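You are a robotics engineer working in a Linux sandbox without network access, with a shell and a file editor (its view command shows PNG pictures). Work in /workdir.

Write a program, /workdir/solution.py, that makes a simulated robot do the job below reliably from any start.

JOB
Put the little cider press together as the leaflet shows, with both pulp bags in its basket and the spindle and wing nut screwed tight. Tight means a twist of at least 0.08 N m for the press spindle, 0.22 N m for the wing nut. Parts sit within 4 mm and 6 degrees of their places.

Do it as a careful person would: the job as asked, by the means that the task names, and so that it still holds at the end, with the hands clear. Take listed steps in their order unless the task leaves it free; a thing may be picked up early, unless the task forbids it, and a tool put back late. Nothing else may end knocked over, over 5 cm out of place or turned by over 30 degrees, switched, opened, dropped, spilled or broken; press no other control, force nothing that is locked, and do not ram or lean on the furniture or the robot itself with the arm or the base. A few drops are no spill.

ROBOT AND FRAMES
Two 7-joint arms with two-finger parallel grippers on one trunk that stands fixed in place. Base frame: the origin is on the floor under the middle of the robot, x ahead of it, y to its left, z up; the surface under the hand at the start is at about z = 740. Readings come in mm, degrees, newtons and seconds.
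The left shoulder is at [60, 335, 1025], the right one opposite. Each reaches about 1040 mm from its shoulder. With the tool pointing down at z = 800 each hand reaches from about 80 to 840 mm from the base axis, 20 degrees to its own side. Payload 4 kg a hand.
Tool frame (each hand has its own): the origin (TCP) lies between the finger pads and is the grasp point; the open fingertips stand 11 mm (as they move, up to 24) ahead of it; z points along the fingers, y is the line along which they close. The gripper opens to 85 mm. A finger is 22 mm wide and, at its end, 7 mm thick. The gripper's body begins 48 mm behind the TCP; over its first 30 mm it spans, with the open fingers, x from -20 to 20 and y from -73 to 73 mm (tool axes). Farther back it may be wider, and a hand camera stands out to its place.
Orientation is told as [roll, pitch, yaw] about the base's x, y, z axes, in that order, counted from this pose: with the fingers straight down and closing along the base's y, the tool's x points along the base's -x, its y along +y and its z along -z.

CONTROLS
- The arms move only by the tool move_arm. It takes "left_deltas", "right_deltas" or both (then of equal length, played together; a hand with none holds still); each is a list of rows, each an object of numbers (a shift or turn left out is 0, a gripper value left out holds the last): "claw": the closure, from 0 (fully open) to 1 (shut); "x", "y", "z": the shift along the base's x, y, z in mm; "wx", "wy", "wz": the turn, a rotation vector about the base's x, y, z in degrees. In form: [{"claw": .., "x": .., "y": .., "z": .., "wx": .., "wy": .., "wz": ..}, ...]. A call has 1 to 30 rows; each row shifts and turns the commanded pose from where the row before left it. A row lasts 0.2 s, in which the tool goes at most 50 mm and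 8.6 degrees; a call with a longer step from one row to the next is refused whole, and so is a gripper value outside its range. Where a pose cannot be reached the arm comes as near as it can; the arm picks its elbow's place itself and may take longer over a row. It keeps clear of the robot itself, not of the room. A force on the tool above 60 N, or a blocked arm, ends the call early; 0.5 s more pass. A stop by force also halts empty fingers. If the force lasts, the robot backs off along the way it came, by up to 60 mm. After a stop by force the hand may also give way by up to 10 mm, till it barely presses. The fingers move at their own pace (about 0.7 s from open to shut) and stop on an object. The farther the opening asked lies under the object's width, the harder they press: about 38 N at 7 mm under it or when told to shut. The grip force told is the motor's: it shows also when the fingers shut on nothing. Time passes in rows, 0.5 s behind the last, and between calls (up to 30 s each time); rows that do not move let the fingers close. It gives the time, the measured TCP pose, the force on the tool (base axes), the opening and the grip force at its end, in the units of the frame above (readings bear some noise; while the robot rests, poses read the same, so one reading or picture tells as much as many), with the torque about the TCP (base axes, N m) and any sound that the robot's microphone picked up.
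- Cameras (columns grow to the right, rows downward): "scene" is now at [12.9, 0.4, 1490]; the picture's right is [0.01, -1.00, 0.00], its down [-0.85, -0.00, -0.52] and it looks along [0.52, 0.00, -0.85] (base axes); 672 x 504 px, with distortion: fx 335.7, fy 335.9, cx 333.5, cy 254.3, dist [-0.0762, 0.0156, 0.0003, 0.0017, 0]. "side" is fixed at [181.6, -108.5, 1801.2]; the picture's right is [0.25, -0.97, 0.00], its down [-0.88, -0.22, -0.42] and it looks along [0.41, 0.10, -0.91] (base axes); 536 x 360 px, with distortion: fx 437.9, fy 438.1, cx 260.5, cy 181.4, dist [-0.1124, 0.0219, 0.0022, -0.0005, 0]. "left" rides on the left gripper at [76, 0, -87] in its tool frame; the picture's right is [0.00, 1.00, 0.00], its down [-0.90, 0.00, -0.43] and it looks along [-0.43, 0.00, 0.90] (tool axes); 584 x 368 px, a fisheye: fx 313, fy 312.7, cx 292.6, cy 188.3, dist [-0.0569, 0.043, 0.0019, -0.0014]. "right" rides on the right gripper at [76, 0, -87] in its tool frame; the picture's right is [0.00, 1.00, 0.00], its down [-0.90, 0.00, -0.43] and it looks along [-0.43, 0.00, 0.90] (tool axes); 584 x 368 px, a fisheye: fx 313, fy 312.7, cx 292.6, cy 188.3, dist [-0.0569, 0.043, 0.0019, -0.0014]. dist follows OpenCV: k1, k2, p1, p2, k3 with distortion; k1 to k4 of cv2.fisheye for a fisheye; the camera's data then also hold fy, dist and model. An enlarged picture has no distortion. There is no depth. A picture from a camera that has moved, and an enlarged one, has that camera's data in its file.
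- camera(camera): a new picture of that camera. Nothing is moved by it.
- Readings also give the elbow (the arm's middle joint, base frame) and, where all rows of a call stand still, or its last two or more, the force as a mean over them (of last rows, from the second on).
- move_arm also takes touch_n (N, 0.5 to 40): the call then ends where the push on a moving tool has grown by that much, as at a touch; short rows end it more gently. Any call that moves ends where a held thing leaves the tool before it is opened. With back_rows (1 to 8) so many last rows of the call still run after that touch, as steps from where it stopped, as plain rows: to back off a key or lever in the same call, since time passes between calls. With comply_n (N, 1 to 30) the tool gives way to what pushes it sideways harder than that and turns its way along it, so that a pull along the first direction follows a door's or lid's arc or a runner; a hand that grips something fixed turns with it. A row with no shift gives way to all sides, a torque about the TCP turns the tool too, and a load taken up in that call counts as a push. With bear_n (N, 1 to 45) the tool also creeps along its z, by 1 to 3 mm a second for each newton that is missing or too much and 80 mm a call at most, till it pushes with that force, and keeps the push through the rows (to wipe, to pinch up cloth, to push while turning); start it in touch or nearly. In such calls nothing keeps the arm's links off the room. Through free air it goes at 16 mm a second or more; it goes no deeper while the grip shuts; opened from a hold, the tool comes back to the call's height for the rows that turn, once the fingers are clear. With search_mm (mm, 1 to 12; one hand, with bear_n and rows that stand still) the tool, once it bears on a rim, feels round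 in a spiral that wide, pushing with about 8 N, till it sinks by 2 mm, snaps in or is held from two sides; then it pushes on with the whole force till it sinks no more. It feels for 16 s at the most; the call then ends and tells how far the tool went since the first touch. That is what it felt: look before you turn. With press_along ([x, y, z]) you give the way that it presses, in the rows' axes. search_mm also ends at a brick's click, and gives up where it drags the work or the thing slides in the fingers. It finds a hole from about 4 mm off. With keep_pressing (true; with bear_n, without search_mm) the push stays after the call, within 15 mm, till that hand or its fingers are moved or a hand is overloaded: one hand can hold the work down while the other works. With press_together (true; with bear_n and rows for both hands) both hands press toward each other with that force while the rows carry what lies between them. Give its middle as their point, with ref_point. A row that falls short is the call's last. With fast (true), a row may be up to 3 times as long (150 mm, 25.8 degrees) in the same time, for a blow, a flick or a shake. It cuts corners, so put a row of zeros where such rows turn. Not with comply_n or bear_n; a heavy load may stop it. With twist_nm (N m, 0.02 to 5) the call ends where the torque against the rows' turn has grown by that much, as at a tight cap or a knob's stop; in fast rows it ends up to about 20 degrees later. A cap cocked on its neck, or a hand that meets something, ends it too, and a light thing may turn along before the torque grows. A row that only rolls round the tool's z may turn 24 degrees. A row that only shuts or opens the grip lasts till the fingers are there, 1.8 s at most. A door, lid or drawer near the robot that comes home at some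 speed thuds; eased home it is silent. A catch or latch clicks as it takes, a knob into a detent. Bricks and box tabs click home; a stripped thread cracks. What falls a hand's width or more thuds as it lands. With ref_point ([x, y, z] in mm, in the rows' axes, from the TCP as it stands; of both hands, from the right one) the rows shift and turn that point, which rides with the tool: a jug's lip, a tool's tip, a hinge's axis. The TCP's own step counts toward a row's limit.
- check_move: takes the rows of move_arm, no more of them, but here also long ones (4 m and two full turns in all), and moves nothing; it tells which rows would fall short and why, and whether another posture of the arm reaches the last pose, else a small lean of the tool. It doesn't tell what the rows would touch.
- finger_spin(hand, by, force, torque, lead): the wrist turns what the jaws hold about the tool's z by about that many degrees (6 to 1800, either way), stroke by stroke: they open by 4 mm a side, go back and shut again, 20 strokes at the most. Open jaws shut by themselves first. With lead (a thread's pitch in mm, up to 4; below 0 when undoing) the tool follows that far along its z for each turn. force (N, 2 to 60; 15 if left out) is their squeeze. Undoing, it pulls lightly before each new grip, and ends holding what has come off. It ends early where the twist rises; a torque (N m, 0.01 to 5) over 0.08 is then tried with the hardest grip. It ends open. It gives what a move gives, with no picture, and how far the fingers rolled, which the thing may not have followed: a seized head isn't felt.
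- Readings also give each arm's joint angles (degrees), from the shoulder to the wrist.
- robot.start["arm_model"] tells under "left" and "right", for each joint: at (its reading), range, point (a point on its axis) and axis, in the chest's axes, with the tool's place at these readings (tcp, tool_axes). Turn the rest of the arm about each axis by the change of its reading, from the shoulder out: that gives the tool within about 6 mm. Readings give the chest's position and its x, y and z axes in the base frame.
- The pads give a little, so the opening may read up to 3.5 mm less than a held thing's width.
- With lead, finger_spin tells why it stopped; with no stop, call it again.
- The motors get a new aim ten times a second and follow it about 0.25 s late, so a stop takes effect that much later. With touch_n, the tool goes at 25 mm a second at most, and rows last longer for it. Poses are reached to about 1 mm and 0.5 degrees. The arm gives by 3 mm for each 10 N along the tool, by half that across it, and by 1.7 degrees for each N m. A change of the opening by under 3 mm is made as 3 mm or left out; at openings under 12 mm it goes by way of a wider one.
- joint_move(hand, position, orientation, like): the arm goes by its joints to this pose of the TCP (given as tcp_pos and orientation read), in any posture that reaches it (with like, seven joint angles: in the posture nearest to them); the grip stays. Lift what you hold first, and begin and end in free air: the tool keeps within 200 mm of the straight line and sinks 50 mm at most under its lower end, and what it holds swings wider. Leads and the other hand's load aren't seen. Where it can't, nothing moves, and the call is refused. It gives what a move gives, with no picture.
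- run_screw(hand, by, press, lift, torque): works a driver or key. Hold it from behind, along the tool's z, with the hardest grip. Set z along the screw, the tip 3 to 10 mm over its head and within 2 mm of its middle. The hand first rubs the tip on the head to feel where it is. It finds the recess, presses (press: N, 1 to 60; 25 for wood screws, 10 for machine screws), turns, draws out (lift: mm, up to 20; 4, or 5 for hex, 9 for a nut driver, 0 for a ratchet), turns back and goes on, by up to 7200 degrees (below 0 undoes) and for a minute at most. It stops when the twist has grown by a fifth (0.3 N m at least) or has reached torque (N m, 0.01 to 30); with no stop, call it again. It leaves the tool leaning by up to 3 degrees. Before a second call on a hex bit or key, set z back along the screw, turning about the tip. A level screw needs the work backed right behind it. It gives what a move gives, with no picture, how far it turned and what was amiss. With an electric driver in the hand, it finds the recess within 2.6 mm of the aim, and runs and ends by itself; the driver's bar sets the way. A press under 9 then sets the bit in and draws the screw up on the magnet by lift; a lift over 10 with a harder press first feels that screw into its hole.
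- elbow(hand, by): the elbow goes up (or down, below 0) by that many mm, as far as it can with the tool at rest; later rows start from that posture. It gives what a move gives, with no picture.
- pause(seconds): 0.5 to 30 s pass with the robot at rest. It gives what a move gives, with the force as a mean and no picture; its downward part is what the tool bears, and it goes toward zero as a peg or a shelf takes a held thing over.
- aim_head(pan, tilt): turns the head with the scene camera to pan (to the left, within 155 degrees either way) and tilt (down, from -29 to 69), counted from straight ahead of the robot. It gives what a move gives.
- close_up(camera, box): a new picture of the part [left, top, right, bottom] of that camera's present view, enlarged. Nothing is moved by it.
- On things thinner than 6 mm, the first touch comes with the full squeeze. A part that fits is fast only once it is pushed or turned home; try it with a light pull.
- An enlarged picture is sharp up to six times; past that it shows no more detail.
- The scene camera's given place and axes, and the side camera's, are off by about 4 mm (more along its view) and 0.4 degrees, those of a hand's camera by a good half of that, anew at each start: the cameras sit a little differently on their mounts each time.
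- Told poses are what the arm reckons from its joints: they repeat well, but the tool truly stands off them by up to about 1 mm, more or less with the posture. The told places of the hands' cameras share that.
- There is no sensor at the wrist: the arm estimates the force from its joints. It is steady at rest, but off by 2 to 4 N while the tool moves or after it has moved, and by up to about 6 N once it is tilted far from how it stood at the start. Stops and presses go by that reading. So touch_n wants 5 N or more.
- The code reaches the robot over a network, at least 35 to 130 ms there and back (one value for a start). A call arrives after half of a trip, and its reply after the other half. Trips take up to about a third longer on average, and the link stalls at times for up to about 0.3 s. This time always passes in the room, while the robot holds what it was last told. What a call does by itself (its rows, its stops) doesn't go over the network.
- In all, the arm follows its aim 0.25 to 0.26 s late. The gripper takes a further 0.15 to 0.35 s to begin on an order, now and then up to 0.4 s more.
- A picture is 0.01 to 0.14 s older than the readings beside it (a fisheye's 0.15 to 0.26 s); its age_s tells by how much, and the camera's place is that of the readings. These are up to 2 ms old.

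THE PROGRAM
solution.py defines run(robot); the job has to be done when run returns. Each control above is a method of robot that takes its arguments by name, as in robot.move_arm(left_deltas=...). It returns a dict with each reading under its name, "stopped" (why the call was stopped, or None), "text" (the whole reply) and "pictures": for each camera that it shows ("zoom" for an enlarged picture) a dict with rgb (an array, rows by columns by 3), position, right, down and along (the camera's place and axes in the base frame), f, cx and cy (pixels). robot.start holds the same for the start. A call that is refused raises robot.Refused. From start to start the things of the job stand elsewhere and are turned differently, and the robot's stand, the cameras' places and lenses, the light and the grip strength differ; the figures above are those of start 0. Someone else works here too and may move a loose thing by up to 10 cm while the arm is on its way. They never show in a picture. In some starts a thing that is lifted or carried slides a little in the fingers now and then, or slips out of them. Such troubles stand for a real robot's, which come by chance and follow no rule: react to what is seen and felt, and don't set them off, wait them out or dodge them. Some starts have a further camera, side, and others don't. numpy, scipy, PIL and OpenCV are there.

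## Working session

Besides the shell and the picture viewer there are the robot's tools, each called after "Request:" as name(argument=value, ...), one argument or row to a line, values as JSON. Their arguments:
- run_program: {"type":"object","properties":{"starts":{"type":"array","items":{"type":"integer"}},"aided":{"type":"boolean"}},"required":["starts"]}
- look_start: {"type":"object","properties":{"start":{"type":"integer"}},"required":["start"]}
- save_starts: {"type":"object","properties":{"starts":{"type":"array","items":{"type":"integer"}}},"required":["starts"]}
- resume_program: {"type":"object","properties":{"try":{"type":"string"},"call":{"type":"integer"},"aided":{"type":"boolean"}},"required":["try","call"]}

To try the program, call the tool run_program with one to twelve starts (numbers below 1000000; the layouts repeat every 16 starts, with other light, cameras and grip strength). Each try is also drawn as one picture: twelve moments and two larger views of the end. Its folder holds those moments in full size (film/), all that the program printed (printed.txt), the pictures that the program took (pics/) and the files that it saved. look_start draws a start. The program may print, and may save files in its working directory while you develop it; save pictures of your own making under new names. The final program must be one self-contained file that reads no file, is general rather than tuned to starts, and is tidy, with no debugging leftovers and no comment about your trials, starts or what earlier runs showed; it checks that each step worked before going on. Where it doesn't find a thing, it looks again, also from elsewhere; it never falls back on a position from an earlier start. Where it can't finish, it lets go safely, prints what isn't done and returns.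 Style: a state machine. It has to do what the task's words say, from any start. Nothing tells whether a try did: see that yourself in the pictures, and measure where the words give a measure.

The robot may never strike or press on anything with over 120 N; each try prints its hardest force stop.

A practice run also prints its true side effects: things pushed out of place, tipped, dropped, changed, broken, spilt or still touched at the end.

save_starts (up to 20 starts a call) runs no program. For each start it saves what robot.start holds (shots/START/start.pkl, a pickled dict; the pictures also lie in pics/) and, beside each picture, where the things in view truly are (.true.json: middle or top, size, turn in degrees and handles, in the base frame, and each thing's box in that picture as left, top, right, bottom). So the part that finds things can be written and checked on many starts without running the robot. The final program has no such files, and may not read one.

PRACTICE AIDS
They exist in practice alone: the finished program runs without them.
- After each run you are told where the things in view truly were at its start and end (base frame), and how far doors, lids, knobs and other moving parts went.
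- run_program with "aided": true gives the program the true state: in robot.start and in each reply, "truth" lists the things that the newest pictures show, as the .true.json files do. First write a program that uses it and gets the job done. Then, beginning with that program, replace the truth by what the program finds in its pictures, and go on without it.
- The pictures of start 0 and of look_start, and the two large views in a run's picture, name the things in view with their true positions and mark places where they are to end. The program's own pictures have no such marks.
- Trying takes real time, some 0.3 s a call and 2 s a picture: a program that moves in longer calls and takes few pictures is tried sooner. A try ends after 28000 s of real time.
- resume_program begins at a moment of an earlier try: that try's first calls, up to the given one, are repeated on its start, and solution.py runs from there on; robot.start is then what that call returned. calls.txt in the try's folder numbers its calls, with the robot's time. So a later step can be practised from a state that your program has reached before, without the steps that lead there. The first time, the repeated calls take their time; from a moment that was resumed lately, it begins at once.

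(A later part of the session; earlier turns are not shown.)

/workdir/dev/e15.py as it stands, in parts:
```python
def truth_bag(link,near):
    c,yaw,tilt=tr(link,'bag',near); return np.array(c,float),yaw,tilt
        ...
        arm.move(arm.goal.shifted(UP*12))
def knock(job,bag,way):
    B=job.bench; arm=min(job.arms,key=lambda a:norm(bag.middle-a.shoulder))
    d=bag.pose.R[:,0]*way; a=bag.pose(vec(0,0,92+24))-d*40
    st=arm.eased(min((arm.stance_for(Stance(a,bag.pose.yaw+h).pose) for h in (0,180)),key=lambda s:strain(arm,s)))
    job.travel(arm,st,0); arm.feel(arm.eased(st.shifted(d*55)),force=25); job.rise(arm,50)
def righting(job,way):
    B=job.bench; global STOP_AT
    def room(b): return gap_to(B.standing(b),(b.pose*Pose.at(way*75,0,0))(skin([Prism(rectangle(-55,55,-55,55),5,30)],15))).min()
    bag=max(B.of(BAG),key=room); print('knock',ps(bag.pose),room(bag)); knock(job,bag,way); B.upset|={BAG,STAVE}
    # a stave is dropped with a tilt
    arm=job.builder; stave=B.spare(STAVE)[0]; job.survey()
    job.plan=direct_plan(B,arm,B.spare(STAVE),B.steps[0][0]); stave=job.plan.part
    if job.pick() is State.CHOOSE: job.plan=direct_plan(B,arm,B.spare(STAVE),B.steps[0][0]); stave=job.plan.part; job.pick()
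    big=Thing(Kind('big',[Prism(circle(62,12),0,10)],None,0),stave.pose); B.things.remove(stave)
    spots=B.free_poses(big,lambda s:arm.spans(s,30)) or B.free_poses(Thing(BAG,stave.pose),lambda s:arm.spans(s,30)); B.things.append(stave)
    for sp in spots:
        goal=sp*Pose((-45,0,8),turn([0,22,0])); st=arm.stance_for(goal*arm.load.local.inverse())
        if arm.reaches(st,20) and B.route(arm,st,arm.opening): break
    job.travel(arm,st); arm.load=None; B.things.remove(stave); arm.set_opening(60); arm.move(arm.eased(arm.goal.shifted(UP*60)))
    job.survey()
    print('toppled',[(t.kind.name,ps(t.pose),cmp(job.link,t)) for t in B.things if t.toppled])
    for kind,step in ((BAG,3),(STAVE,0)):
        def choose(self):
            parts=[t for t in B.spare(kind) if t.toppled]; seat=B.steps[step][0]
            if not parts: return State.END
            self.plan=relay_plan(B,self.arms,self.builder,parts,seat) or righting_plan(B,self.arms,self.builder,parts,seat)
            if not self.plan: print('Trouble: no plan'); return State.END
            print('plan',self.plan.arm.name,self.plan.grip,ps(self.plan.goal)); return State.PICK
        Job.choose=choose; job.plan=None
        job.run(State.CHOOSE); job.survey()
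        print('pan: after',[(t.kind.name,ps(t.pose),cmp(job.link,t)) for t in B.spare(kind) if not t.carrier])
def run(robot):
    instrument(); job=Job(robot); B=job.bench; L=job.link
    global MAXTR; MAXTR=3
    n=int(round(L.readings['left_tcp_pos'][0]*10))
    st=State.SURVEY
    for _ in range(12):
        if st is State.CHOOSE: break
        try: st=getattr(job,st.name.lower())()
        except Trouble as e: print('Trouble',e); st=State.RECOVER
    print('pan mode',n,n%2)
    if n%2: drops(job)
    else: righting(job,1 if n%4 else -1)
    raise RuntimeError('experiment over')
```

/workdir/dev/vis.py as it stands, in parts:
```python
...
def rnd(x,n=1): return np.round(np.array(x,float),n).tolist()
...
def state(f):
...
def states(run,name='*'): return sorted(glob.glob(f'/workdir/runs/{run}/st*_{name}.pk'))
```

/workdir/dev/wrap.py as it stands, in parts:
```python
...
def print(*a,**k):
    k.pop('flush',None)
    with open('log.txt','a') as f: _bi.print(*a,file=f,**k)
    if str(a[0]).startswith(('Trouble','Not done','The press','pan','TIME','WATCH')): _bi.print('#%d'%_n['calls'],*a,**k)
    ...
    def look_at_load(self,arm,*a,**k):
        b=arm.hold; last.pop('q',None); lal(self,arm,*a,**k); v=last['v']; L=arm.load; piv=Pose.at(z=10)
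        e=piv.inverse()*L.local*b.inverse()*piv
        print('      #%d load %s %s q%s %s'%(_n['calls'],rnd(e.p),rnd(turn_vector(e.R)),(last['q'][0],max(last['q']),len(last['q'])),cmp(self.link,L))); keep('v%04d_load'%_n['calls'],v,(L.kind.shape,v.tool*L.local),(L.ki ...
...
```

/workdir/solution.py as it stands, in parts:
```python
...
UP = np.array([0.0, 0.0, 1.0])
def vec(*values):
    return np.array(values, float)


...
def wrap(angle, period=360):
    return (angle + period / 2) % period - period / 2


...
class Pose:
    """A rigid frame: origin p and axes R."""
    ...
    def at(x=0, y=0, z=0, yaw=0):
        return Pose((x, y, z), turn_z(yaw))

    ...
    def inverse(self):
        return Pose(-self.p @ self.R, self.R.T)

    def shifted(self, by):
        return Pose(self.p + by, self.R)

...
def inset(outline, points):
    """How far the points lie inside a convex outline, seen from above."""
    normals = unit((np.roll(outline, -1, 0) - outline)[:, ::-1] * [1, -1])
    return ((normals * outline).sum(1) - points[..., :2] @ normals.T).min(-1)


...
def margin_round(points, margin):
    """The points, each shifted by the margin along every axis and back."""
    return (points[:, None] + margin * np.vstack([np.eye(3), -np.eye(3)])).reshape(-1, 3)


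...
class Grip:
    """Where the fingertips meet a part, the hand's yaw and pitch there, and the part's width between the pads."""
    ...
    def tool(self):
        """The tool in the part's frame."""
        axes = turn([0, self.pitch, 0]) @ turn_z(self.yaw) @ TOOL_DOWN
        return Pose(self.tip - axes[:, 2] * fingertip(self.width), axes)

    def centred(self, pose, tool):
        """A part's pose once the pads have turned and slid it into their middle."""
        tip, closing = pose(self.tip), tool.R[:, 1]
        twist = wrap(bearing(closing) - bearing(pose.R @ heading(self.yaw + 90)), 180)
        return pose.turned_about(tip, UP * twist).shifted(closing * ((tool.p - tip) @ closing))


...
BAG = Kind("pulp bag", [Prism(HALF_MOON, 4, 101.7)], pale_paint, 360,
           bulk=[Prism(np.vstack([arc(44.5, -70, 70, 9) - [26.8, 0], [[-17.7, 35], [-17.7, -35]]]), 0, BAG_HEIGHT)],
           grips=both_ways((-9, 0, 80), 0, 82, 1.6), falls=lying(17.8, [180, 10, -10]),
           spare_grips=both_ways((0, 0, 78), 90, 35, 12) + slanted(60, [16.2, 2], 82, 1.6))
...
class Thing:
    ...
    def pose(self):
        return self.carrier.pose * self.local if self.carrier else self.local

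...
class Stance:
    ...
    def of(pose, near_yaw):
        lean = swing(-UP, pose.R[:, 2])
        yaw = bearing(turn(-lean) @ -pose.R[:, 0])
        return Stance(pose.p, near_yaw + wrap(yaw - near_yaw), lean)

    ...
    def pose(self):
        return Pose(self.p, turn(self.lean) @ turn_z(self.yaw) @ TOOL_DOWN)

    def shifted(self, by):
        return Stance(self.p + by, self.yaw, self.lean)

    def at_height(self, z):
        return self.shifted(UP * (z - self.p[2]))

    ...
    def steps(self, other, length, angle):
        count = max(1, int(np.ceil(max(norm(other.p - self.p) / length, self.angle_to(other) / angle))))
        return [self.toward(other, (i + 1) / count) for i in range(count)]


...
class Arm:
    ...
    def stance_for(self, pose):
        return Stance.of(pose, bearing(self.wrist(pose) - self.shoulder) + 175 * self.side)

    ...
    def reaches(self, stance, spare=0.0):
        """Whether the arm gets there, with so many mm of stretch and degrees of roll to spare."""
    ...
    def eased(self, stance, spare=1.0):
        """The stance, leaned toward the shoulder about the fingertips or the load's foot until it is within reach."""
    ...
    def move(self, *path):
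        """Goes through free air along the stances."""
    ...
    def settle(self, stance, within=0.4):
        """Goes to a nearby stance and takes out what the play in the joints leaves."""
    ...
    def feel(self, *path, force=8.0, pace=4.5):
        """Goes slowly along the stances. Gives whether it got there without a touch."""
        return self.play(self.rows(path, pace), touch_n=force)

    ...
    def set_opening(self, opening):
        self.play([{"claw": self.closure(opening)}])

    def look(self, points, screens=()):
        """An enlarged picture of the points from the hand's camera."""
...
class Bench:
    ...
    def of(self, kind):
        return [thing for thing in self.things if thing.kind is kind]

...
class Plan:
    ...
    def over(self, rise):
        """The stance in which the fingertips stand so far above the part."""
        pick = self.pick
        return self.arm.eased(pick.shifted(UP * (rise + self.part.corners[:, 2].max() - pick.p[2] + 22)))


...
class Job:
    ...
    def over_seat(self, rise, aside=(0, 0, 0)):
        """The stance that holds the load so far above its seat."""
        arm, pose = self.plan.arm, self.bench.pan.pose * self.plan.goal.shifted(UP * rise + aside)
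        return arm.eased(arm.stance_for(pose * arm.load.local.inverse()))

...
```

```bash
cd /workdir; python3 - <<'EOF'
s=open('dev/e15.py').read()
i=s.index("    VAR=[("); j=s.index("def knock")
s=s[:i]+'''    VAR=[('B',-2.0,80),('C',-2.0,90),('D',0,90)]
    place=B.pan.pose*side; t0=L.readings['t']; home=job.origin.pose; name='A'; arm.move(arm.goal.shifted(UP*10))
    for k in range(60):
        arm.look(margin_round(place(BAG.corners),15))
        c,yaw,tilt=truth_bag(L,place(BAG.middle))
        print('DROP',name,rnd(place.R.T@(c-place(BAG.middle))),'yaw %.0f tilt %.0f'%(wrap(yaw-place.yaw),tilt))
        if tilt>3 or L.readings['t']-t0>520: break
        name,dx,z=VAR[k%3]
        grip=Grip((-11,0,86),g0.yaw,82,1.6,25); pose=Pose.at(c[0],c[1],place.p[2],yaw)
        for dy in (0,1.2,-1.2):
            st=arm.stance_for(pose*Pose.at(y=dy)*grip.tool); top=st.shifted(UP*30)
            if not arm.reaches(top): print('pan: out of reach'); return
            arm.move(top.at_height(max(top.p[2],arm.goal.p[2])),top); arm.settle(top,.5)
            if arm.feel(st): break
        else: break
        arm.set_opening(0)
        arm.load,arm.grip,arm.hold=bag,grip,arm.pose.inverse()*grip.centred(pose,arm.pose); bag.put(arm.pose*arm.hold,arm)
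        put=arm.stance_for(home*arm.hold.inverse()); out=arm.eased(arm.goal.shifted(UP*45+place.R[:,0]*8)); hi=out.p[2]+70
        if not arm.reaches(put): print('pan: home out of reach'); return
        arm.move(out,arm.eased(out.at_height(hi)),*map(arm.eased,out.at_height(hi).steps(put.at_height(hi),30,8)),put.shifted(UP*5)); arm.feel(put.shifted(-UP*3),force=5,pace=2)
        arm.load=None; arm.set_opening(85.2)
        grip=Grip((-9,0,z),g0.yaw,82,1.6); st=arm.stance_for(home*grip.tool); arm.move(st); arm.settle(st,.6); arm.set_opening(0)
        arm.load,arm.grip,arm.hold=bag,grip,grip.tool.inverse(); bag.put(arm.pose*arm.hold,arm)
        rel=122.5-z; plan.goal=side*Pose.at(dx); over=job.over_seat(95,side.R[:,0]*10)
        arm.move(arm.eased(st.at_height(over.p[2])),*map(arm.eased,st.at_height(over.p[2]).steps(over,30,8)))
        job.look_at_load(arm); arm.move(job.over_seat(rel+15,side.R[:,0]*3)); arm.settle(job.over_seat(rel+15),.3); arm.feel(job.over_seat(rel))
        arm.load=None; arm.set_opening(85.2); bag.put(place,B.pan)
        arm.move(arm.goal.shifted(UP*25))
'''+s[j:]
s=s.replace("n=int(round(L.readings['left_tcp_pos'][0]*10))","n=int(round(robot.start['left_tcp_pos'][0]*10)); _sys.tracebacklimit=3")
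s=s.replace("    raise RuntimeError('experiment over')","    _sys.tracebacklimit=0; raise RuntimeError('experiment over')")
s=s.replace("bag=max(B.of(BAG),key=room);","bag=max(B.of(BAG),key=lambda b:min(room(b),30)+min(inset(B.area,b.pose(vec(way*120,0,0))),20));")
open('dev/e15.py','w').write(s)
EOF
cat src/[a-z]_*.py dev/dbg.py dev/wrap.py dev/e15.py > solution.py; python3 -c "import solution"; grep -h "left_tcp_pos\|^ *1 " runs/035_start{16,17,18,19}/calls.txt | head; python3 - <<'EOF'
exec(open('/workdir/dev/vis.py').read())
for d in sorted(glob.glob('runs/035_*')):
    j=state(states(d[5:],'SURVEY')[0]); n=int(round(j.arms[0].goal.p[0]*10)); print(d,n,'drop' if n%2 else n%4)
EOF
```

```text
1 3.8 s move_arm
1 2.6 s move_arm
1 2.6 s move_arm
1 3.0 s move_arm
runs/035_start16 5317 drop
runs/035_start17 4578 2
runs/035_start18 4714 2
runs/035_start19 4206 2
runs/035_start21 4974 2
runs/035_start22 4097 drop
runs/035_start23 4328 0
runs/035_start26 4738 2
runs/035_start27 4940 0
runs/035_start31 4632 0
runs/035_start36 5104 0
runs/035_start72 4060 0
```

```bash
cd /workdir; sed -i 's/    if n%2: drops(job)/    if n in (5317,4097,4578,4974,4738,4060): drops(job)/; s/else: righting(job,1 if n%4 else -1)/else: righting(job,1 if n in (4714,4206,4940) else -1)/' dev/e15.py; cat src/[a-z]_*.py dev/dbg.py dev/wrap.py dev/e15.py > solution.py; python3 -c "import solution"
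```

```text
(no output)
```

Request:
run_program(
  starts=[16,22,17,21,26,72,18,19,23,27,31,36],
  aided=true,
)

```text
start 16: the program crashed; ended at 402 s after 137 calls; force stops 0; side effects: none; picture: runs/036_start16/film.png
truly, at the start (base frame, mm): cider press pan middle [533.0, -9.0, 767.0], turned -172.0 degrees; oak stave middle [466.0, 335.0, 805.0], turned -90.0 degrees; oak stave middle [466.0, 285.0, 805.0], turned -90.0 degrees; oak stave middle [466.0, 235.0, 805.0], turned -90.0 degrees; oak stave middle [466.0, 185.0, 805.0], turned -90.0 degrees; oak stave middle [521.0, 335.0, 805.0], turned -90.0 degrees; oak stave middle [521.0, 285.0, 805.0], turned -90.0 degrees; oak stave middle [521.0, 235.0, 805.0], turned -90.0 degrees; oak stave middle [521.0, 185.0, 805.0], turned -90.0 degrees; basket hoop middle [703.0, 282.0, 749.0], turned 2.0 degrees; pulp bag middle [735.0, -206.0, 792.0], turned -134.0 degrees; half round board middle [675.0, -489.0, 753.0], turned -102.0 degrees; pressing block middle [785.0, -353.0, 752.0], turned 101.0 degrees; pulp bag middle [732.0, -28.0, 792.0], turned -151.0 degrees; half round board middle [452.0, -209.0, 753.0], turned -155.0 degrees; pressing block middle [600.0, -198.0, 752.0], turned 102.0 degrees
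truly, at the end (base frame, mm): cider press pan middle [533.0, -9.0, 767.0], turned -172.0 degrees; oak stave middle [466.0, 335.0, 805.0], turned -90.0 degrees; oak stave middle [466.0, 285.0, 805.0], turned -90.0 degrees; oak stave middle [466.0, 235.0, 805.0], turned -90.0 degrees; oak stave middle [466.0, 185.0, 805.0], turned -90.0 degrees; oak stave middle [521.0, 335.0, 805.0], turned -90.0 degrees; oak stave middle [521.0, 285.0, 805.0], turned -90.0 degrees; oak stave middle [521.0, 235.0, 805.0], turned -90.0 degrees; oak stave middle [521.0, 185.0, 805.0], turned -90.0 degrees; basket hoop middle [703.0, 282.0, 749.0], turned 2.0 degrees; pulp bag middle [563.0, -16.0, 845.0], turned 9.0 degrees; half round board middle [675.0, -489.0, 753.0], turned -102.0 degrees; pressing block middle [785.0, -353.0, 752.0], turned 101.0 degrees; pulp bag middle [732.0, -28.0, 792.0], turned -151.0 degrees; half round board middle [452.0, -209.0, 753.0], turned -155.0 degrees; pressing block middle [600.0, -198.0, 752.0], turned 102.0 degrees
#39 pan mode 5317 1
RuntimeError: experiment over

start 22: the program crashed; ended at 390 s after 137 calls; force stops 0; side effects: none; picture: runs/036_start22/film.png
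truly, at the start (base frame, mm): cider press pan middle [604.0, 163.0, 767.0], turned 95.0 degrees; oak stave middle [466.0, 485.0, 805.0], turned -90.0 degrees; oak stave middle [466.0, 435.0, 805.0], turned -90.0 degrees; oak stave middle [466.0, 385.0, 805.0], turned -90.0 degrees; oak stave middle [466.0, 335.0, 805.0], turned -90.0 degrees; oak stave middle [521.0, 485.0, 805.0], turned -90.0 degrees; oak stave middle [521.0, 435.0, 805.0], turned -90.0 degrees; oak stave middle [521.0, 385.0, 805.0], turned -90.0 degrees; oak stave middle [521.0, 335.0, 805.0], turned -90.0 degrees; basket hoop middle [722.0, 420.0, 749.0], turned -98.0 degrees; pulp bag middle [740.0, -6.0, 792.0], turned 27.0 degrees; half round board middle [628.0, -57.0, 753.0], turned -123.0 degrees; pressing block middle [523.0, -21.0, 752.0], turned 97.0 degrees; pulp bag middle [466.0, -261.0, 792.0], turned -41.0 degrees; half round board middle [440.0, -77.0, 753.0], turned 90.0 degrees; pressing block middle [444.0, -146.0, 752.0], turned 21.0 degrees
truly, at the end (base frame, mm): cider press pan middle [604.0, 163.0, 767.0], turned 95.0 degrees; oak stave middle [466.0, 485.0, 805.0], turned -90.0 degrees; oak stave middle [466.0, 435.0, 805.0], turned -90.0 degrees; oak stave middle [466.0, 385.0, 805.0], turned -90.0 degrees; oak stave middle [466.0, 335.0, 805.0], turned -90.0 degrees; oak stave middle [521.0, 485.0, 805.0], turned -90.0 degrees; oak stave middle [521.0, 435.0, 805.0], turned -90.0 degrees; oak stave middle [521.0, 385.0, 805.0], turned -90.0 degrees; oak stave middle [521.0, 335.0, 805.0], turned -90.0 degrees; basket hoop middle [722.0, 420.0, 749.0], turned -98.0 degrees; pulp bag middle [740.0, -6.0, 792.0], turned 27.0 degrees; half round board middle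 [628.0, -57.0, 753.0], turned -123.0 degrees; pressing block middle [523.0, -21.0, 752.0], turned 97.0 degrees; pulp bag middle [590.0, 114.0, 828.0], turned -94.0 degrees; half round board middle [440.0, -77.0, 753.0], turned 90.0 degrees; pressing block middle [444.0, -146.0, 752.0], turned 21.0 degrees
#41 pan mode 4097 1
RuntimeError: experiment over

start 17: the program crashed; ended at 376 s after 123 calls; force stops 0; side effects: cp bag0 is still touched; picture: runs/036_start17/film.png
truly, at the start (base frame, mm): cider press pan middle [501.0, 170.0, 767.0], turned -92.0 degrees; oak stave middle [416.0, 485.0, 805.0], turned -90.0 degrees; oak stave middle [416.0, 435.0, 805.0], turned -90.0 degrees; oak stave middle [416.0, 385.0, 805.0], turned -90.0 degrees; oak stave middle [416.0, 335.0, 805.0], turned -90.0 degrees; oak stave middle [471.0, 485.0, 805.0], turned -90.0 degrees; oak stave middle [471.0, 435.0, 805.0], turned -90.0 degrees; oak stave middle [471.0, 385.0, 805.0], turned -90.0 degrees; oak stave middle [471.0, 335.0, 805.0], turned -90.0 degrees; basket hoop middle [658.0, 445.0, 749.0], turned 171.0 degrees; pulp bag middle [662.0, 91.0, 792.0], turned 8.0 degrees; half round board middle [597.0, -298.0, 753.0], turned 49.0 degrees; pressing block middle [448.0, -201.0, 752.0], turned 91.0 degrees; pulp bag middle [638.0, -57.0, 792.0], turned 150.0 degrees; half round board middle [501.0, 17.0, 753.0], turned -79.0 degrees; pressing block middle [402.0, -11.0, 752.0], turned 76.0 degrees
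truly, at the end (base frame, mm): cider press pan middle [501.0, 170.0, 767.0], turned -92.0 degrees; oak stave middle [416.0, 485.0, 805.0], turned -90.0 degrees; oak stave middle [416.0, 435.0, 805.0], turned -90.0 degrees; oak stave middle [416.0, 385.0, 805.0], turned -90.0 degrees; oak stave middle [416.0, 335.0, 805.0], turned -90.0 degrees; oak stave middle [471.0, 485.0, 805.0], turned -90.0 degrees; oak stave middle [471.0, 435.0, 805.0], turned -90.0 degrees; oak stave middle [471.0, 385.0, 805.0], turned -90.0 degrees; oak stave middle [471.0, 335.0, 805.0], turned -90.0 degrees; basket hoop middle [658.0, 445.0, 749.0], turned 171.0 degrees; pulp bag middle [512.0, 145.0, 828.0], turned -91.0 degrees; half round board middle [597.0, -298.0, 753.0], turned 49.0 degrees; pressing block middle [448.0, -201.0, 752.0], turned 91.0 degrees; pulp bag middle [638.0, -57.0, 792.0], turned 150.0 degrees; half round board middle [501.0, 17.0, 753.0], turned -79.0 degrees; pressing block middle [402.0, -11.0, 752.0], turned 76.0 degrees
#39 pan mode 4578 0
#123 pan: home out of reach
RuntimeError: experiment over

start 21: the program crashed; ended at 915 s after 487 calls; force stops 0; side effects: none; picture: runs/036_start21/film.png
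truly, at the start (base frame, mm): cider press pan middle [485.0, 108.0, 767.0], turned -90.0 degrees; oak stave middle [366.0, 485.0, 805.0], turned -90.0 degrees; oak stave middle [366.0, 435.0, 805.0], turned -90.0 degrees; oak stave middle [366.0, 385.0, 805.0], turned -90.0 degrees; oak stave middle [366.0, 335.0, 805.0], turned -90.0 degrees; oak stave middle [421.0, 485.0, 805.0], turned -90.0 degrees; oak stave middle [421.0, 435.0, 805.0], turned -90.0 degrees; oak stave middle [421.0, 385.0, 805.0], turned -90.0 degrees; oak stave middle [421.0, 335.0, 805.0], turned -90.0 degrees; basket hoop middle [608.0, 456.0, 749.0], turned 94.0 degrees; pulp bag middle [571.0, -47.0, 792.0], turned 122.0 degrees; half round board middle [314.0, 166.0, 753.0], turned -6.0 degrees; pressing block middle [404.0, -135.0, 752.0], turned 99.0 degrees; pulp bag middle [441.0, -265.0, 792.0], turned -179.0 degrees; half round board middle [618.0, -341.0, 753.0], turned 15.0 degrees; pressing block middle [674.0, -91.0, 752.0], turned -55.0 degrees
truly, at the end (base frame, mm): cider press pan middle [485.0, 108.0, 767.0], turned -90.0 degrees; oak stave middle [366.0, 485.0, 805.0], turned -90.0 degrees; oak stave middle [366.0, 435.0, 805.0], turned -90.0 degrees; oak stave middle [366.0, 385.0, 805.0], turned -90.0 degrees; oak stave middle [366.0, 335.0, 805.0], turned -90.0 degrees; oak stave middle [421.0, 485.0, 805.0], turned -90.0 degrees; oak stave middle [421.0, 435.0, 805.0], turned -90.0 degrees; oak stave middle [421.0, 385.0, 805.0], turned -90.0 degrees; oak stave middle [421.0, 335.0, 805.0], turned -90.0 degrees; basket hoop middle [608.0, 456.0, 749.0], turned 94.0 degrees; pulp bag middle [501.0, 80.0, 828.0], turned -79.0 degrees; half round board middle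 [314.0, 166.0, 753.0], turned -6.0 degrees; pressing block middle [404.0, -135.0, 752.0], turned 99.0 degrees; pulp bag middle [441.0, -265.0, 792.0], turned -179.0 degrees; half round board middle [618.0, -341.0, 753.0], turned 15.0 degrees; pressing block middle [674.0, -91.0, 752.0], turned -55.0 degrees
#39 pan mode 4974 0
RuntimeError: experiment over

start 26: the program crashed; ended at 582 s after 279 calls; force stops 0; side effects: none; picture: runs/036_start26/film.png
truly, at the start (base frame, mm): cider press pan middle [494.0, 161.0, 767.0], turned 79.0 degrees; oak stave middle [416.0, 485.0, 805.0], turned -90.0 degrees; oak stave middle [416.0, 435.0, 805.0], turned -90.0 degrees; oak stave middle [416.0, 385.0, 805.0], turned -90.0 degrees; oak stave middle [416.0, 335.0, 805.0], turned -90.0 degrees; oak stave middle [471.0, 485.0, 805.0], turned -90.0 degrees; oak stave middle [471.0, 435.0, 805.0], turned -90.0 degrees; oak stave middle [471.0, 385.0, 805.0], turned -90.0 degrees; oak stave middle [471.0, 335.0, 805.0], turned -90.0 degrees; basket hoop middle [655.0, 489.0, 749.0], turned -127.0 degrees; pulp bag middle [687.0, 25.0, 792.0], turned 6.0 degrees; half round board middle [573.0, -92.0, 753.0], turned 43.0 degrees; pressing block middle [447.0, -205.0, 752.0], turned 74.0 degrees; pulp bag middle [335.0, -112.0, 792.0], turned 158.0 degrees; half round board middle [728.0, -145.0, 753.0], turned -160.0 degrees; pressing block middle [432.0, -44.0, 752.0], turned 2.0 degrees
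truly, at the end (base frame, mm): cider press pan middle [494.0, 161.0, 767.0], turned 79.0 degrees; oak stave middle [416.0, 485.0, 805.0], turned -90.0 degrees; oak stave middle [416.0, 435.0, 805.0], turned -90.0 degrees; oak stave middle [416.0, 385.0, 805.0], turned -90.0 degrees; oak stave middle [416.0, 335.0, 805.0], turned -90.0 degrees; oak stave middle [471.0, 485.0, 805.0], turned -90.0 degrees; oak stave middle [471.0, 435.0, 805.0], turned -90.0 degrees; oak stave middle [471.0, 385.0, 805.0], turned -90.0 degrees; oak stave middle [471.0, 335.0, 805.0], turned -90.0 degrees; basket hoop middle [655.0, 489.0, 749.0], turned -127.0 degrees; pulp bag middle [687.0, 25.0, 792.0], turned 6.0 degrees; half round board middle [573.0, -92.0, 753.0], turned 43.0 degrees; pressing block middle [461.0, -211.0, 752.0], turned 73.0 degrees; pulp bag middle [426.0, -151.0, 770.0], turned 159.0 degrees; half round board middle [728.0, -145.0, 753.0], turned -160.0 degrees; pressing block middle [432.0, -44.0, 752.0], turned 2.0 degrees
#39 pan mode 4738 0
Traceback (most recent call last):
  File "solution.py", line 883, in move
    if not self.play(self.rows(path, 40) + [{"x": 0.0}]):
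           ~~~~~~~~~^^^^^^^^^^^^^^^^^^^^^^^^^^^^^^^^^^^^
  File "solution.py", line 860, in play
    self.check_load()
    ~~~~~~~~~~~~~~~^^
  File "solution.py", line 867, in check_load
    raise Lost(f"the {self.load.kind.name} has left the fingers")
<run_path>.Lost: the pulp bag has left the fingers

start 72: the program crashed; ended at 352 s after 112 calls; force stops 0; side effects: none; picture: runs/036_start72/film.png
truly, at the start (base frame, mm): cider press pan middle [585.0, 92.0, 767.0], turned -16.0 degrees; oak stave middle [465.0, 435.0, 805.0], turned -90.0 degrees; oak stave middle [465.0, 385.0, 805.0], turned -90.0 degrees; oak stave middle [465.0, 335.0, 805.0], turned -90.0 degrees; oak stave middle [465.0, 285.0, 805.0], turned -90.0 degrees; oak stave middle [520.0, 435.0, 805.0], turned -90.0 degrees; oak stave middle [520.0, 385.0, 805.0], turned -90.0 degrees; oak stave middle [520.0, 335.0, 805.0], turned -90.0 degrees; oak stave middle [520.0, 285.0, 805.0], turned -90.0 degrees; basket hoop middle [712.0, 432.0, 749.0], turned -67.0 degrees; pulp bag middle [547.0, -92.0, 792.0], turned 107.0 degrees; half round board middle [609.0, -274.0, 753.0], turned -80.0 degrees; pressing block middle [564.0, -185.0, 752.0], turned -55.0 degrees; pulp bag middle [463.0, -268.0, 792.0], turned -55.0 degrees; half round board middle [471.0, -170.0, 753.0], turned -90.0 degrees; pressing block middle [450.0, -392.0, 752.0], turned -169.0 degrees
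truly, at the end (base frame, mm): cider press pan middle [585.0, 92.0, 767.0], turned -16.0 degrees; oak stave middle [465.0, 435.0, 805.0], turned -90.0 degrees; oak stave middle [465.0, 385.0, 805.0], turned -90.0 degrees; oak stave middle [465.0, 335.0, 805.0], turned -90.0 degrees; oak stave middle [465.0, 285.0, 805.0], turned -90.0 degrees; oak stave middle [520.0, 435.0, 805.0], turned -90.0 degrees; oak stave middle [520.0, 385.0, 805.0], turned -90.0 degrees; oak stave middle [520.0, 335.0, 805.0], turned -90.0 degrees; oak stave middle [520.0, 285.0, 805.0], turned -90.0 degrees; basket hoop middle [712.0, 432.0, 749.0], turned -67.0 degrees; pulp bag middle [615.0, 98.0, 828.0], turned -15.0 degrees; half round board middle [609.0, -274.0, 753.0], turned -80.0 degrees; pressing block middle [564.0, -185.0, 752.0], turned -55.0 degrees; pulp bag middle [463.0, -268.0, 792.0], turned -55.0 degrees; half round board middle [471.0, -170.0, 753.0], turned -90.0 degrees; pressing block middle [450.0, -392.0, 752.0], turned -169.0 degrees
#39 pan mode 4060 0
#112 pan: out of reach
RuntimeError: experiment over

start 18: the program crashed; ended at 295 s after 144 calls; force stops 0; side effects: cp bag0 is still touched; picture: runs/036_start18/film.png
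truly, at the start (base frame, mm): cider press pan middle [701.0, 79.0, 767.0], turned 82.0 degrees; oak stave middle [516.0, 385.0, 805.0], turned -90.0 degrees; oak stave middle [516.0, 335.0, 805.0], turned -90.0 degrees; oak stave middle [516.0, 285.0, 805.0], turned -90.0 degrees; oak stave middle [516.0, 235.0, 805.0], turned -90.0 degrees; oak stave middle [571.0, 385.0, 805.0], turned -90.0 degrees; oak stave middle [571.0, 335.0, 805.0], turned -90.0 degrees; oak stave middle [571.0, 285.0, 805.0], turned -90.0 degrees; oak stave middle [571.0, 235.0, 805.0], turned -90.0 degrees; basket hoop middle [695.0, 393.0, 749.0], turned -97.0 degrees; pulp bag middle [834.0, -113.0, 792.0], turned 175.0 degrees; half round board middle [721.0, -110.0, 753.0], turned -72.0 degrees; pressing block middle [715.0, -342.0, 752.0], turned 45.0 degrees; pulp bag middle [704.0, -425.0, 792.0], turned -73.0 degrees; half round board middle [530.0, -320.0, 753.0], turned 65.0 degrees; pressing block middle [639.0, -182.0, 752.0], turned 84.0 degrees
truly, at the end (base frame, mm): cider press pan middle [655.0, 85.0, 767.0], turned 82.0 degrees; oak stave middle [506.0, 128.0, 771.0], turned -89.0 degrees; oak stave middle [516.0, 335.0, 805.0], turned -90.0 degrees; oak stave middle [516.0, 285.0, 805.0], turned -90.0 degrees; oak stave middle [516.0, 235.0, 805.0], turned -90.0 degrees; oak stave middle [571.0, 385.0, 805.0], turned -90.0 degrees; oak stave middle [571.0, 335.0, 805.0], turned -90.0 degrees; oak stave middle [571.0, 285.0, 805.0], turned -90.0 degrees; oak stave middle [571.0, 235.0, 805.0], turned -90.0 degrees; basket hoop middle [695.0, 393.0, 749.0], turned -97.0 degrees; pulp bag middle [317.0, -447.0, 1046.0], turned -62.0 degrees; half round board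 middle [702.0, -113.0, 753.0], turned -77.0 degrees; pressing block middle [715.0, -342.0, 752.0], turned 45.0 degrees; pulp bag middle [704.0, -425.0, 792.0], turned -73.0 degrees; half round board middle [530.0, -320.0, 753.0], turned 65.0 degrees; pressing block middle [639.0, -182.0, 752.0], turned 84.0 degrees
#56 pan mode 4714 0
#108 Trouble while the robot sets the part down within the builder's reach: the right hand has no free way.
#122 Trouble while the robot sets the part down within the builder's reach: the right hand has no free way.
#133 Trouble while the robot sets the part down within the builder's reach: the right hand has no free way.
#144 Trouble while the robot sets the part down within the builder's reach: the right hand has no free way.
#144 pan: after [('pulp bag', '(709.5 -422.5 739.9 yaw -72.0 tilt 0.0)', 'TRUE-est [-5.0, -3.0, 0.0] yaw -1 tilt 0/0.0')]
#144 pan: after [('stave', '(576.3 137.1 744.9 yaw 5.9 tilt 90.0)', 'TRUE-est [-12.0, -3.0, 26.0] yaw -5 tilt 61/90.0')]
RuntimeError: experiment over

start 19: the program crashed; ended at 296 s after 139 calls; force stops 0; side effects: none; picture: runs/036_start19/film.png
truly, at the start (base frame, mm): cider press pan middle [501.0, 102.0, 767.0], turned 165.0 degrees; oak stave middle [415.0, 435.0, 805.0], turned -90.0 degrees; oak stave middle [415.0, 385.0, 805.0], turned -90.0 degrees; oak stave middle [415.0, 335.0, 805.0], turned -90.0 degrees; oak stave middle [415.0, 285.0, 805.0], turned -90.0 degrees; oak stave middle [470.0, 435.0, 805.0], turned -90.0 degrees; oak stave middle [470.0, 385.0, 805.0], turned -90.0 degrees; oak stave middle [470.0, 335.0, 805.0], turned -90.0 degrees; oak stave middle [470.0, 285.0, 805.0], turned -90.0 degrees; basket hoop middle [626.0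, 478.0, 749.0], turned 7.0 degrees; pulp bag middle [783.0, -140.0, 792.0], turned 146.0 degrees; half round board middle [421.0, -377.0, 753.0], turned 80.0 degrees; pressing block middle [693.0, -288.0, 752.0], turned 68.0 degrees; pulp bag middle [649.0, -117.0, 792.0], turned -29.0 degrees; half round board middle [470.0, -273.0, 753.0], turned -135.0 degrees; pressing block middle [598.0, -300.0, 752.0], turned -55.0 degrees
truly, at the end (base frame, mm): cider press pan middle [501.0, 102.0, 767.0], turned 165.0 degrees; oak stave middle [415.0, 435.0, 805.0], turned -90.0 degrees; oak stave middle [415.0, 385.0, 805.0], turned -90.0 degrees; oak stave middle [415.0, 335.0, 805.0], turned -90.0 degrees; oak stave middle [700.0, 141.0, 799.0], turned -30.0 degrees; oak stave middle [470.0, 435.0, 805.0], turned -90.0 degrees; oak stave middle [470.0, 385.0, 805.0], turned -90.0 degrees; oak stave middle [470.0, 335.0, 805.0], turned -90.0 degrees; oak stave middle [470.0, 285.0, 805.0], turned -90.0 degrees; basket hoop middle [626.0, 478.0, 749.0], turned 7.0 degrees; pulp bag middle [786.0, -141.0, 792.0], turned 149.0 degrees; half round board middle [421.0, -377.0, 753.0], turned 80.0 degrees; pressing block middle [693.0, -288.0, 752.0], turned 68.0 degrees; pulp bag middle [421.0, -65.0, 792.0], turned 74.0 degrees; half round board middle [470.0, -273.0, 753.0], turned -135.0 degrees; pressing block middle [598.0, -300.0, 752.0], turned -55.0 degrees
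#39 pan mode 4206 0
#111 pan: after [('pulp bag', '(791.7 -141.3 740.6 yaw 150.3 tilt 0.0)', 'TRUE-est [-6.0, 0.0, -1.0] yaw -1 tilt 0/0.0'), ('pulp bag', '(422.9 -65.0 740.6 yaw 73.3 tilt 0.0)', 'TRUE-est [-2.0, 0.0, -1.0] yaw 1 tilt 180/0.0')]
#139 pan: after [('stave', '(705.8 142.1 740.6 yaw 61.5 tilt 0.0)', 'TRUE-est [-6.0, -1.0, -1.0] yaw -1 tilt 0/0.0')]
RuntimeError: experiment over

start 23: the program crashed; ended at 249 s after 136 calls; force stops 0; side effects: none; picture: runs/036_start23/film.png
truly, at the start (base frame, mm): cider press pan middle [671.0, 78.0, 767.0], turned 1.0 degrees; oak stave middle [466.0, 385.0, 805.0], turned -90.0 degrees; oak stave middle [466.0, 335.0, 805.0], turned -90.0 degrees; oak stave middle [466.0, 285.0, 805.0], turned -90.0 degrees; oak stave middle [466.0, 235.0, 805.0], turned -90.0 degrees; oak stave middle [521.0, 385.0, 805.0], turned -90.0 degrees; oak stave middle [521.0, 335.0, 805.0], turned -90.0 degrees; oak stave middle [521.0, 285.0, 805.0], turned -90.0 degrees; oak stave middle [521.0, 235.0, 805.0], turned -90.0 degrees; basket hoop middle [658.0, 348.0, 749.0], turned 27.0 degrees; pulp bag middle [726.0, -123.0, 792.0], turned 116.0 degrees; half round board middle [484.0, -154.0, 753.0], turned -1.0 degrees; pressing block middle [656.0, -400.0, 752.0], turned 132.0 degrees; pulp bag middle [464.0, -335.0, 792.0], turned -176.0 degrees; half round board middle [464.0, -23.0, 753.0], turned 166.0 degrees; pressing block middle [715.0, -268.0, 752.0], turned 123.0 degrees
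truly, at the end (base frame, mm): cider press pan middle [642.0, 73.0, 767.0], turned 2.0 degrees; oak stave middle [466.0, 385.0, 805.0], turned -90.0 degrees; oak stave middle [466.0, 335.0, 805.0], turned -90.0 degrees; oak stave middle [466.0, 285.0, 805.0], turned -90.0 degrees; oak stave middle [480.0, 118.0, 745.0], turned -180.0 degrees; oak stave middle [521.0, 385.0, 805.0], turned -90.0 degrees; oak stave middle [521.0, 335.0, 805.0], turned -90.0 degrees; oak stave middle [521.0, 285.0, 805.0], turned -90.0 degrees; oak stave middle [521.0, 235.0, 805.0], turned -90.0 degrees; basket hoop middle [658.0, 348.0, 749.0], turned 27.0 degrees; pulp bag middle [726.0, -123.0, 792.0], turned 116.0 degrees; half round board middle [484.0, -154.0, 753.0], turned -1.0 degrees; pressing block middle [656.0, -400.0, 752.0], turned 132.0 degrees; pulp bag middle [560.0, -61.0, 792.0], turned -60.0 degrees; half round board middle [464.0, -23.0, 753.0], turned 166.0 degrees; pressing block middle [715.0, -268.0, 752.0], turned 123.0 degrees
#55 pan mode 4328 0
#128 pan: after [('pulp bag', '(729.1 -122.9 739.6 yaw 118.1 tilt 0.0)', 'TRUE-est [-3.0, -0.0, 0.0] yaw -2 tilt 0/0.0'), ('pulp bag', '(564.4 -60.8 739.6 yaw -58.2 tilt 0.0)', 'TRUE-est [-4.0, -0.0, 0.0] yaw -2 tilt 180/0.0')]
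#128 Trouble: no plan
#136 pan: after [('stave', '(486.3 59.7 744.6 yaw -89.9 tilt 90.0)', 'TRUE-est [-6.0, -1.0, 0.0] yaw -0 tilt 90/90.0')]
RuntimeError: experiment over

start 27: the program crashed; ended at 279 s after 137 calls; force stops 0; side effects: none; picture: runs/036_start27/film.png
truly, at the start (base frame, mm): cider press pan middle [610.0, 199.0, 767.0], turned 115.0 degrees; oak stave middle [515.0, 535.0, 805.0], turned -90.0 degrees; oak stave middle [515.0, 485.0, 805.0], turned -90.0 degrees; oak stave middle [515.0, 435.0, 805.0], turned -90.0 degrees; oak stave middle [515.0, 385.0, 805.0], turned -90.0 degrees; oak stave middle [570.0, 535.0, 805.0], turned -90.0 degrees; oak stave middle [570.0, 485.0, 805.0], turned -90.0 degrees; oak stave middle [570.0, 435.0, 805.0], turned -90.0 degrees; oak stave middle [570.0, 385.0, 805.0], turned -90.0 degrees; basket hoop middle [735.0, 487.0, 749.0], turned -167.0 degrees; pulp bag middle [799.0, 138.0, 792.0], turned -145.0 degrees; half round board middle [471.0, -2.0, 753.0], turned 152.0 degrees; pressing block middle [466.0, -162.0, 752.0], turned 30.0 degrees; pulp bag middle [576.0, -37.0, 792.0], turned -117.0 degrees; half round board middle [511.0, -298.0, 753.0], turned -54.0 degrees; pressing block middle [709.0, -231.0, 752.0], turned 84.0 degrees
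truly, at the end (base frame, mm): cider press pan middle [610.0, 199.0, 767.0], turned 115.0 degrees; oak stave middle [542.0, -43.0, 799.0], turned -150.0 degrees; oak stave middle [515.0, 485.0, 805.0], turned -90.0 degrees; oak stave middle [515.0, 435.0, 805.0], turned -90.0 degrees; oak stave middle [515.0, 385.0, 805.0], turned -90.0 degrees; oak stave middle [570.0, 535.0, 805.0], turned -90.0 degrees; oak stave middle [570.0, 485.0, 805.0], turned -90.0 degrees; oak stave middle [570.0, 435.0, 805.0], turned -90.0 degrees; oak stave middle [570.0, 385.0, 805.0], turned -90.0 degrees; basket hoop middle [735.0, 487.0, 749.0], turned -167.0 degrees; pulp bag middle [799.0, 138.0, 792.0], turned -145.0 degrees; half round board middle [471.0, -2.0, 753.0], turned 152.0 degrees; pressing block middle [466.0, -162.0, 752.0], turned 30.0 degrees; pulp bag middle [560.0, -140.0, 792.0], turned 38.0 degrees; half round board middle [511.0, -298.0, 753.0], turned -54.0 degrees; pressing block middle [709.0, -231.0, 752.0], turned 84.0 degrees
#42 pan mode 4940 0
#109 pan: after [('pulp bag', '(808.5 139.8 740.8 yaw -148.2 tilt 0.0)', 'TRUE-est [-10.0, -2.0, -1.0] yaw 3 tilt 0/0.0'), ('pulp bag', '(568.2 -143.0 740.8 yaw 35.2 tilt 0.0)', 'TRUE-est [-8.0, 3.0, -1.0] yaw 3 tilt 180/0.0')]
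#137 pan: after [('stave', '(549.7 -43.6 740.8 yaw 118.6 tilt 0.0)', 'TRUE-est [-8.0, 1.0, -1.0] yaw 1 tilt 0/0.0')]
RuntimeError: experiment over

start 31: the program crashed; ended at 338 s after 137 calls; force stops 0; side effects: cp stave3 is still touched; picture: runs/036_start31/film.png
truly, at the start (base frame, mm): cider press pan middle [496.0, 189.0, 767.0], turned -1.0 degrees; oak stave middle [466.0, 485.0, 805.0], turned -90.0 degrees; oak stave middle [466.0, 435.0, 805.0], turned -90.0 degrees; oak stave middle [466.0, 385.0, 805.0], turned -90.0 degrees; oak stave middle [466.0, 335.0, 805.0], turned -90.0 degrees; oak stave middle [521.0, 485.0, 805.0], turned -90.0 degrees; oak stave middle [521.0, 435.0, 805.0], turned -90.0 degrees; oak stave middle [521.0, 385.0, 805.0], turned -90.0 degrees; oak stave middle [521.0, 335.0, 805.0], turned -90.0 degrees; basket hoop middle [671.0, 477.0, 749.0], turned 26.0 degrees; pulp bag middle [653.0, -107.0, 792.0], turned 166.0 degrees; half round board middle [699.0, 138.0, 753.0], turned 83.0 degrees; pressing block middle [587.0, -198.0, 752.0], turned 121.0 degrees; pulp bag middle [453.0, -183.0, 792.0], turned -147.0 degrees; half round board middle [644.0, -310.0, 753.0], turned -106.0 degrees; pressing block middle [553.0, 14.0, 752.0], turned -25.0 degrees
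truly, at the end (base frame, mm): cider press pan middle [496.0, 189.0, 767.0], turned -1.0 degrees; oak stave middle [466.0, 485.0, 805.0], turned -90.0 degrees; oak stave middle [466.0, 435.0, 805.0], turned -90.0 degrees; oak stave middle [466.0, 385.0, 805.0], turned -90.0 degrees; oak stave middle [317.0, 445.0, 1027.0], turned -30.0 degrees; oak stave middle [521.0, 485.0, 805.0], turned -90.0 degrees; oak stave middle [521.0, 435.0, 805.0], turned -90.0 degrees; oak stave middle [521.0, 385.0, 805.0], turned -90.0 degrees; oak stave middle [521.0, 335.0, 805.0], turned -90.0 degrees; basket hoop middle [671.0, 477.0, 749.0], turned 26.0 degrees; pulp bag middle [718.0, -135.0, 769.0], turned -95.0 degrees; half round board middle [699.0, 138.0, 753.0], turned 83.0 degrees; pressing block middle [587.0, -198.0, 752.0], turned 121.0 degrees; pulp bag middle [453.0, -183.0, 792.0], turned -147.0 degrees; half round board middle [644.0, -310.0, 753.0], turned -106.0 degrees; pressing block middle [553.0, 14.0, 752.0], turned -25.0 degrees
#40 pan mode 4632 0
#87 pan: after [('pulp bag', '(457.0 -181.9 739.7 yaw -149.7 tilt 0.0)', 'TRUE-est [-4.0, -1.0, 0.0] yaw 3 tilt 0/0.0'), ('pulp bag', '(694.3 -128.9 739.7 yaw -27.0 tilt 0.0)', 'TRUE-est [24.0, -6.0, -23.0] yaw -68 tilt 90/0.0')]
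#91 Trouble while the robot takes the part: the stave is not where it was seen.
#112 Trouble while the robot sets the part down within the builder's reach: the left hand has no free way.
#126 Trouble while the robot sets the part down within the builder's reach: the left hand has no free way.
#137 Trouble while the robot sets the part down within the builder's reach: the left hand has no free way.
#137 pan: after []
RuntimeError: experiment over

start 36: the program crashed; ended at 281 s after 143 calls; force stops 0; side effects: cp stave3 is still touched; picture: runs/036_start36/film.png
truly, at the start (base frame, mm): cider press pan middle [517.0, 124.0, 767.0], turned -175.0 degrees; oak stave middle [366.0, 435.0, 805.0], turned -90.0 degrees; oak stave middle [366.0, 385.0, 805.0], turned -90.0 degrees; oak stave middle [366.0, 335.0, 805.0], turned -90.0 degrees; oak stave middle [366.0, 285.0, 805.0], turned -90.0 degrees; oak stave middle [421.0, 435.0, 805.0], turned -90.0 degrees; oak stave middle [421.0, 385.0, 805.0], turned -90.0 degrees; oak stave middle [421.0, 335.0, 805.0], turned -90.0 degrees; oak stave middle [421.0, 285.0, 805.0], turned -90.0 degrees; basket hoop middle [641.0, 461.0, 749.0], turned 65.0 degrees; pulp bag middle [536.0, -80.0, 792.0], turned -20.0 degrees; half round board middle [339.0, -59.0, 753.0], turned -92.0 degrees; pressing block middle [365.0, 34.0, 752.0], turned 87.0 degrees; pulp bag middle [629.0, -382.0, 792.0], turned -69.0 degrees; half round board middle [357.0, -177.0, 753.0], turned -92.0 degrees; pressing block middle [491.0, -371.0, 752.0], turned -5.0 degrees
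truly, at the end (base frame, mm): cider press pan middle [517.0, 124.0, 767.0], turned -175.0 degrees; oak stave middle [366.0, 435.0, 805.0], turned -90.0 degrees; oak stave middle [366.0, 385.0, 805.0], turned -90.0 degrees; oak stave middle [366.0, 335.0, 805.0], turned -90.0 degrees; oak stave middle [445.0, -88.0, 944.0], turned -173.0 degrees; oak stave middle [421.0, 435.0, 805.0], turned -90.0 degrees; oak stave middle [421.0, 385.0, 805.0], turned -90.0 degrees; oak stave middle [421.0, 335.0, 805.0], turned -90.0 degrees; oak stave middle [421.0, 285.0, 805.0], turned -90.0 degrees; basket hoop middle [641.0, 461.0, 749.0], turned 65.0 degrees; pulp bag middle [536.0, -80.0, 792.0], turned -20.0 degrees; half round board middle [339.0, -59.0, 753.0], turned -92.0 degrees; pressing block middle [365.0, 34.0, 752.0], turned 87.0 degrees; pulp bag middle [481.0, -199.0, 792.0], turned -60.0 degrees; half round board middle [357.0, -177.0, 753.0], turned -92.0 degrees; pressing block middle [491.0, -371.0, 752.0], turned -5.0 degrees
#40 pan mode 5104 0
#112 pan: after [('pulp bag', '(538.6 -77.9 739.5 yaw -17.8 tilt 0.0)', 'TRUE-est [-3.0, -2.0, 0.0] yaw -2 tilt 0/0.0'), ('pulp bag', '(485.3 -195.5 739.5 yaw -58.3 tilt 0.0)', 'TRUE-est [-4.0, -4.0, 0.0] yaw -2 tilt 180/0.0')]
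#124 Trouble while the robot sets the part down within the builder's reach: the right arm fell short.
#126 Trouble while the robot looks over the table: the right arm fell short.
#141 Trouble while the robot sets the part down within the builder's reach: the right arm fell short.
#143 Trouble while the robot looks over the table: the right arm fell short.
#143 pan: after []
RuntimeError: experiment over
```

```bash
cd /workdir; grep -h DROP runs/036*/log.txt | sort -k2,2 -s | awk '{k=$2; $1="";$2=""; a[k]=a[k] $0 ";"} END{for(k in a) print k, a[k]}' | sed 's/ tilt 0//g; s/yaw //g; s/, -\?0\.0\]/]/g'
```

```text
A   [0.9, 1.3, 17.7] 1 tilt 4;  [-4.0, -0.9, 0.1] -0;  [-2.6, -0.4, -0.7] 1;  [21.5, -7.8, 0.3] -9 tilt 32;  [-1.7, -0.2, 0.5] 0;  [0.2, 0.4, 0.6] 0;
B   [-2.6, -0.4, -0.7] -1;  [-0.6, 0.6, -0.7] -0;  [-2.6, 1.6, -0.7] -0;  [-2.6, 0.6, -0.7] -0;  [0.4, 4.6, -0.7] 11;  [-1.5, -1.2, 0.5] 0;  [0.1, 1.1, 0.5] 6;
C   [-2.6, 1.6, -0.7] -0;  [0.4, -0.4, -0.7] -2;  [-0.6, -0.4, -0.7] -1;  [-2.6, 2.6, -0.7] 2;  [-1.1, 1.9, 0.5] 3;  [-0.5, 4.1, 0.5] 13;
D   [-2.6, -0.4, -0.7] -0;  [-2.6, 1.6, -0.7] 1;  [-2.6, 0.6, -0.7] 2;  [-2.7, -2.4, -0.7] -1;  [-1.7, -0.2, 0.5] 2;  [-1.7, -0.2, 0.5] 2;
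```

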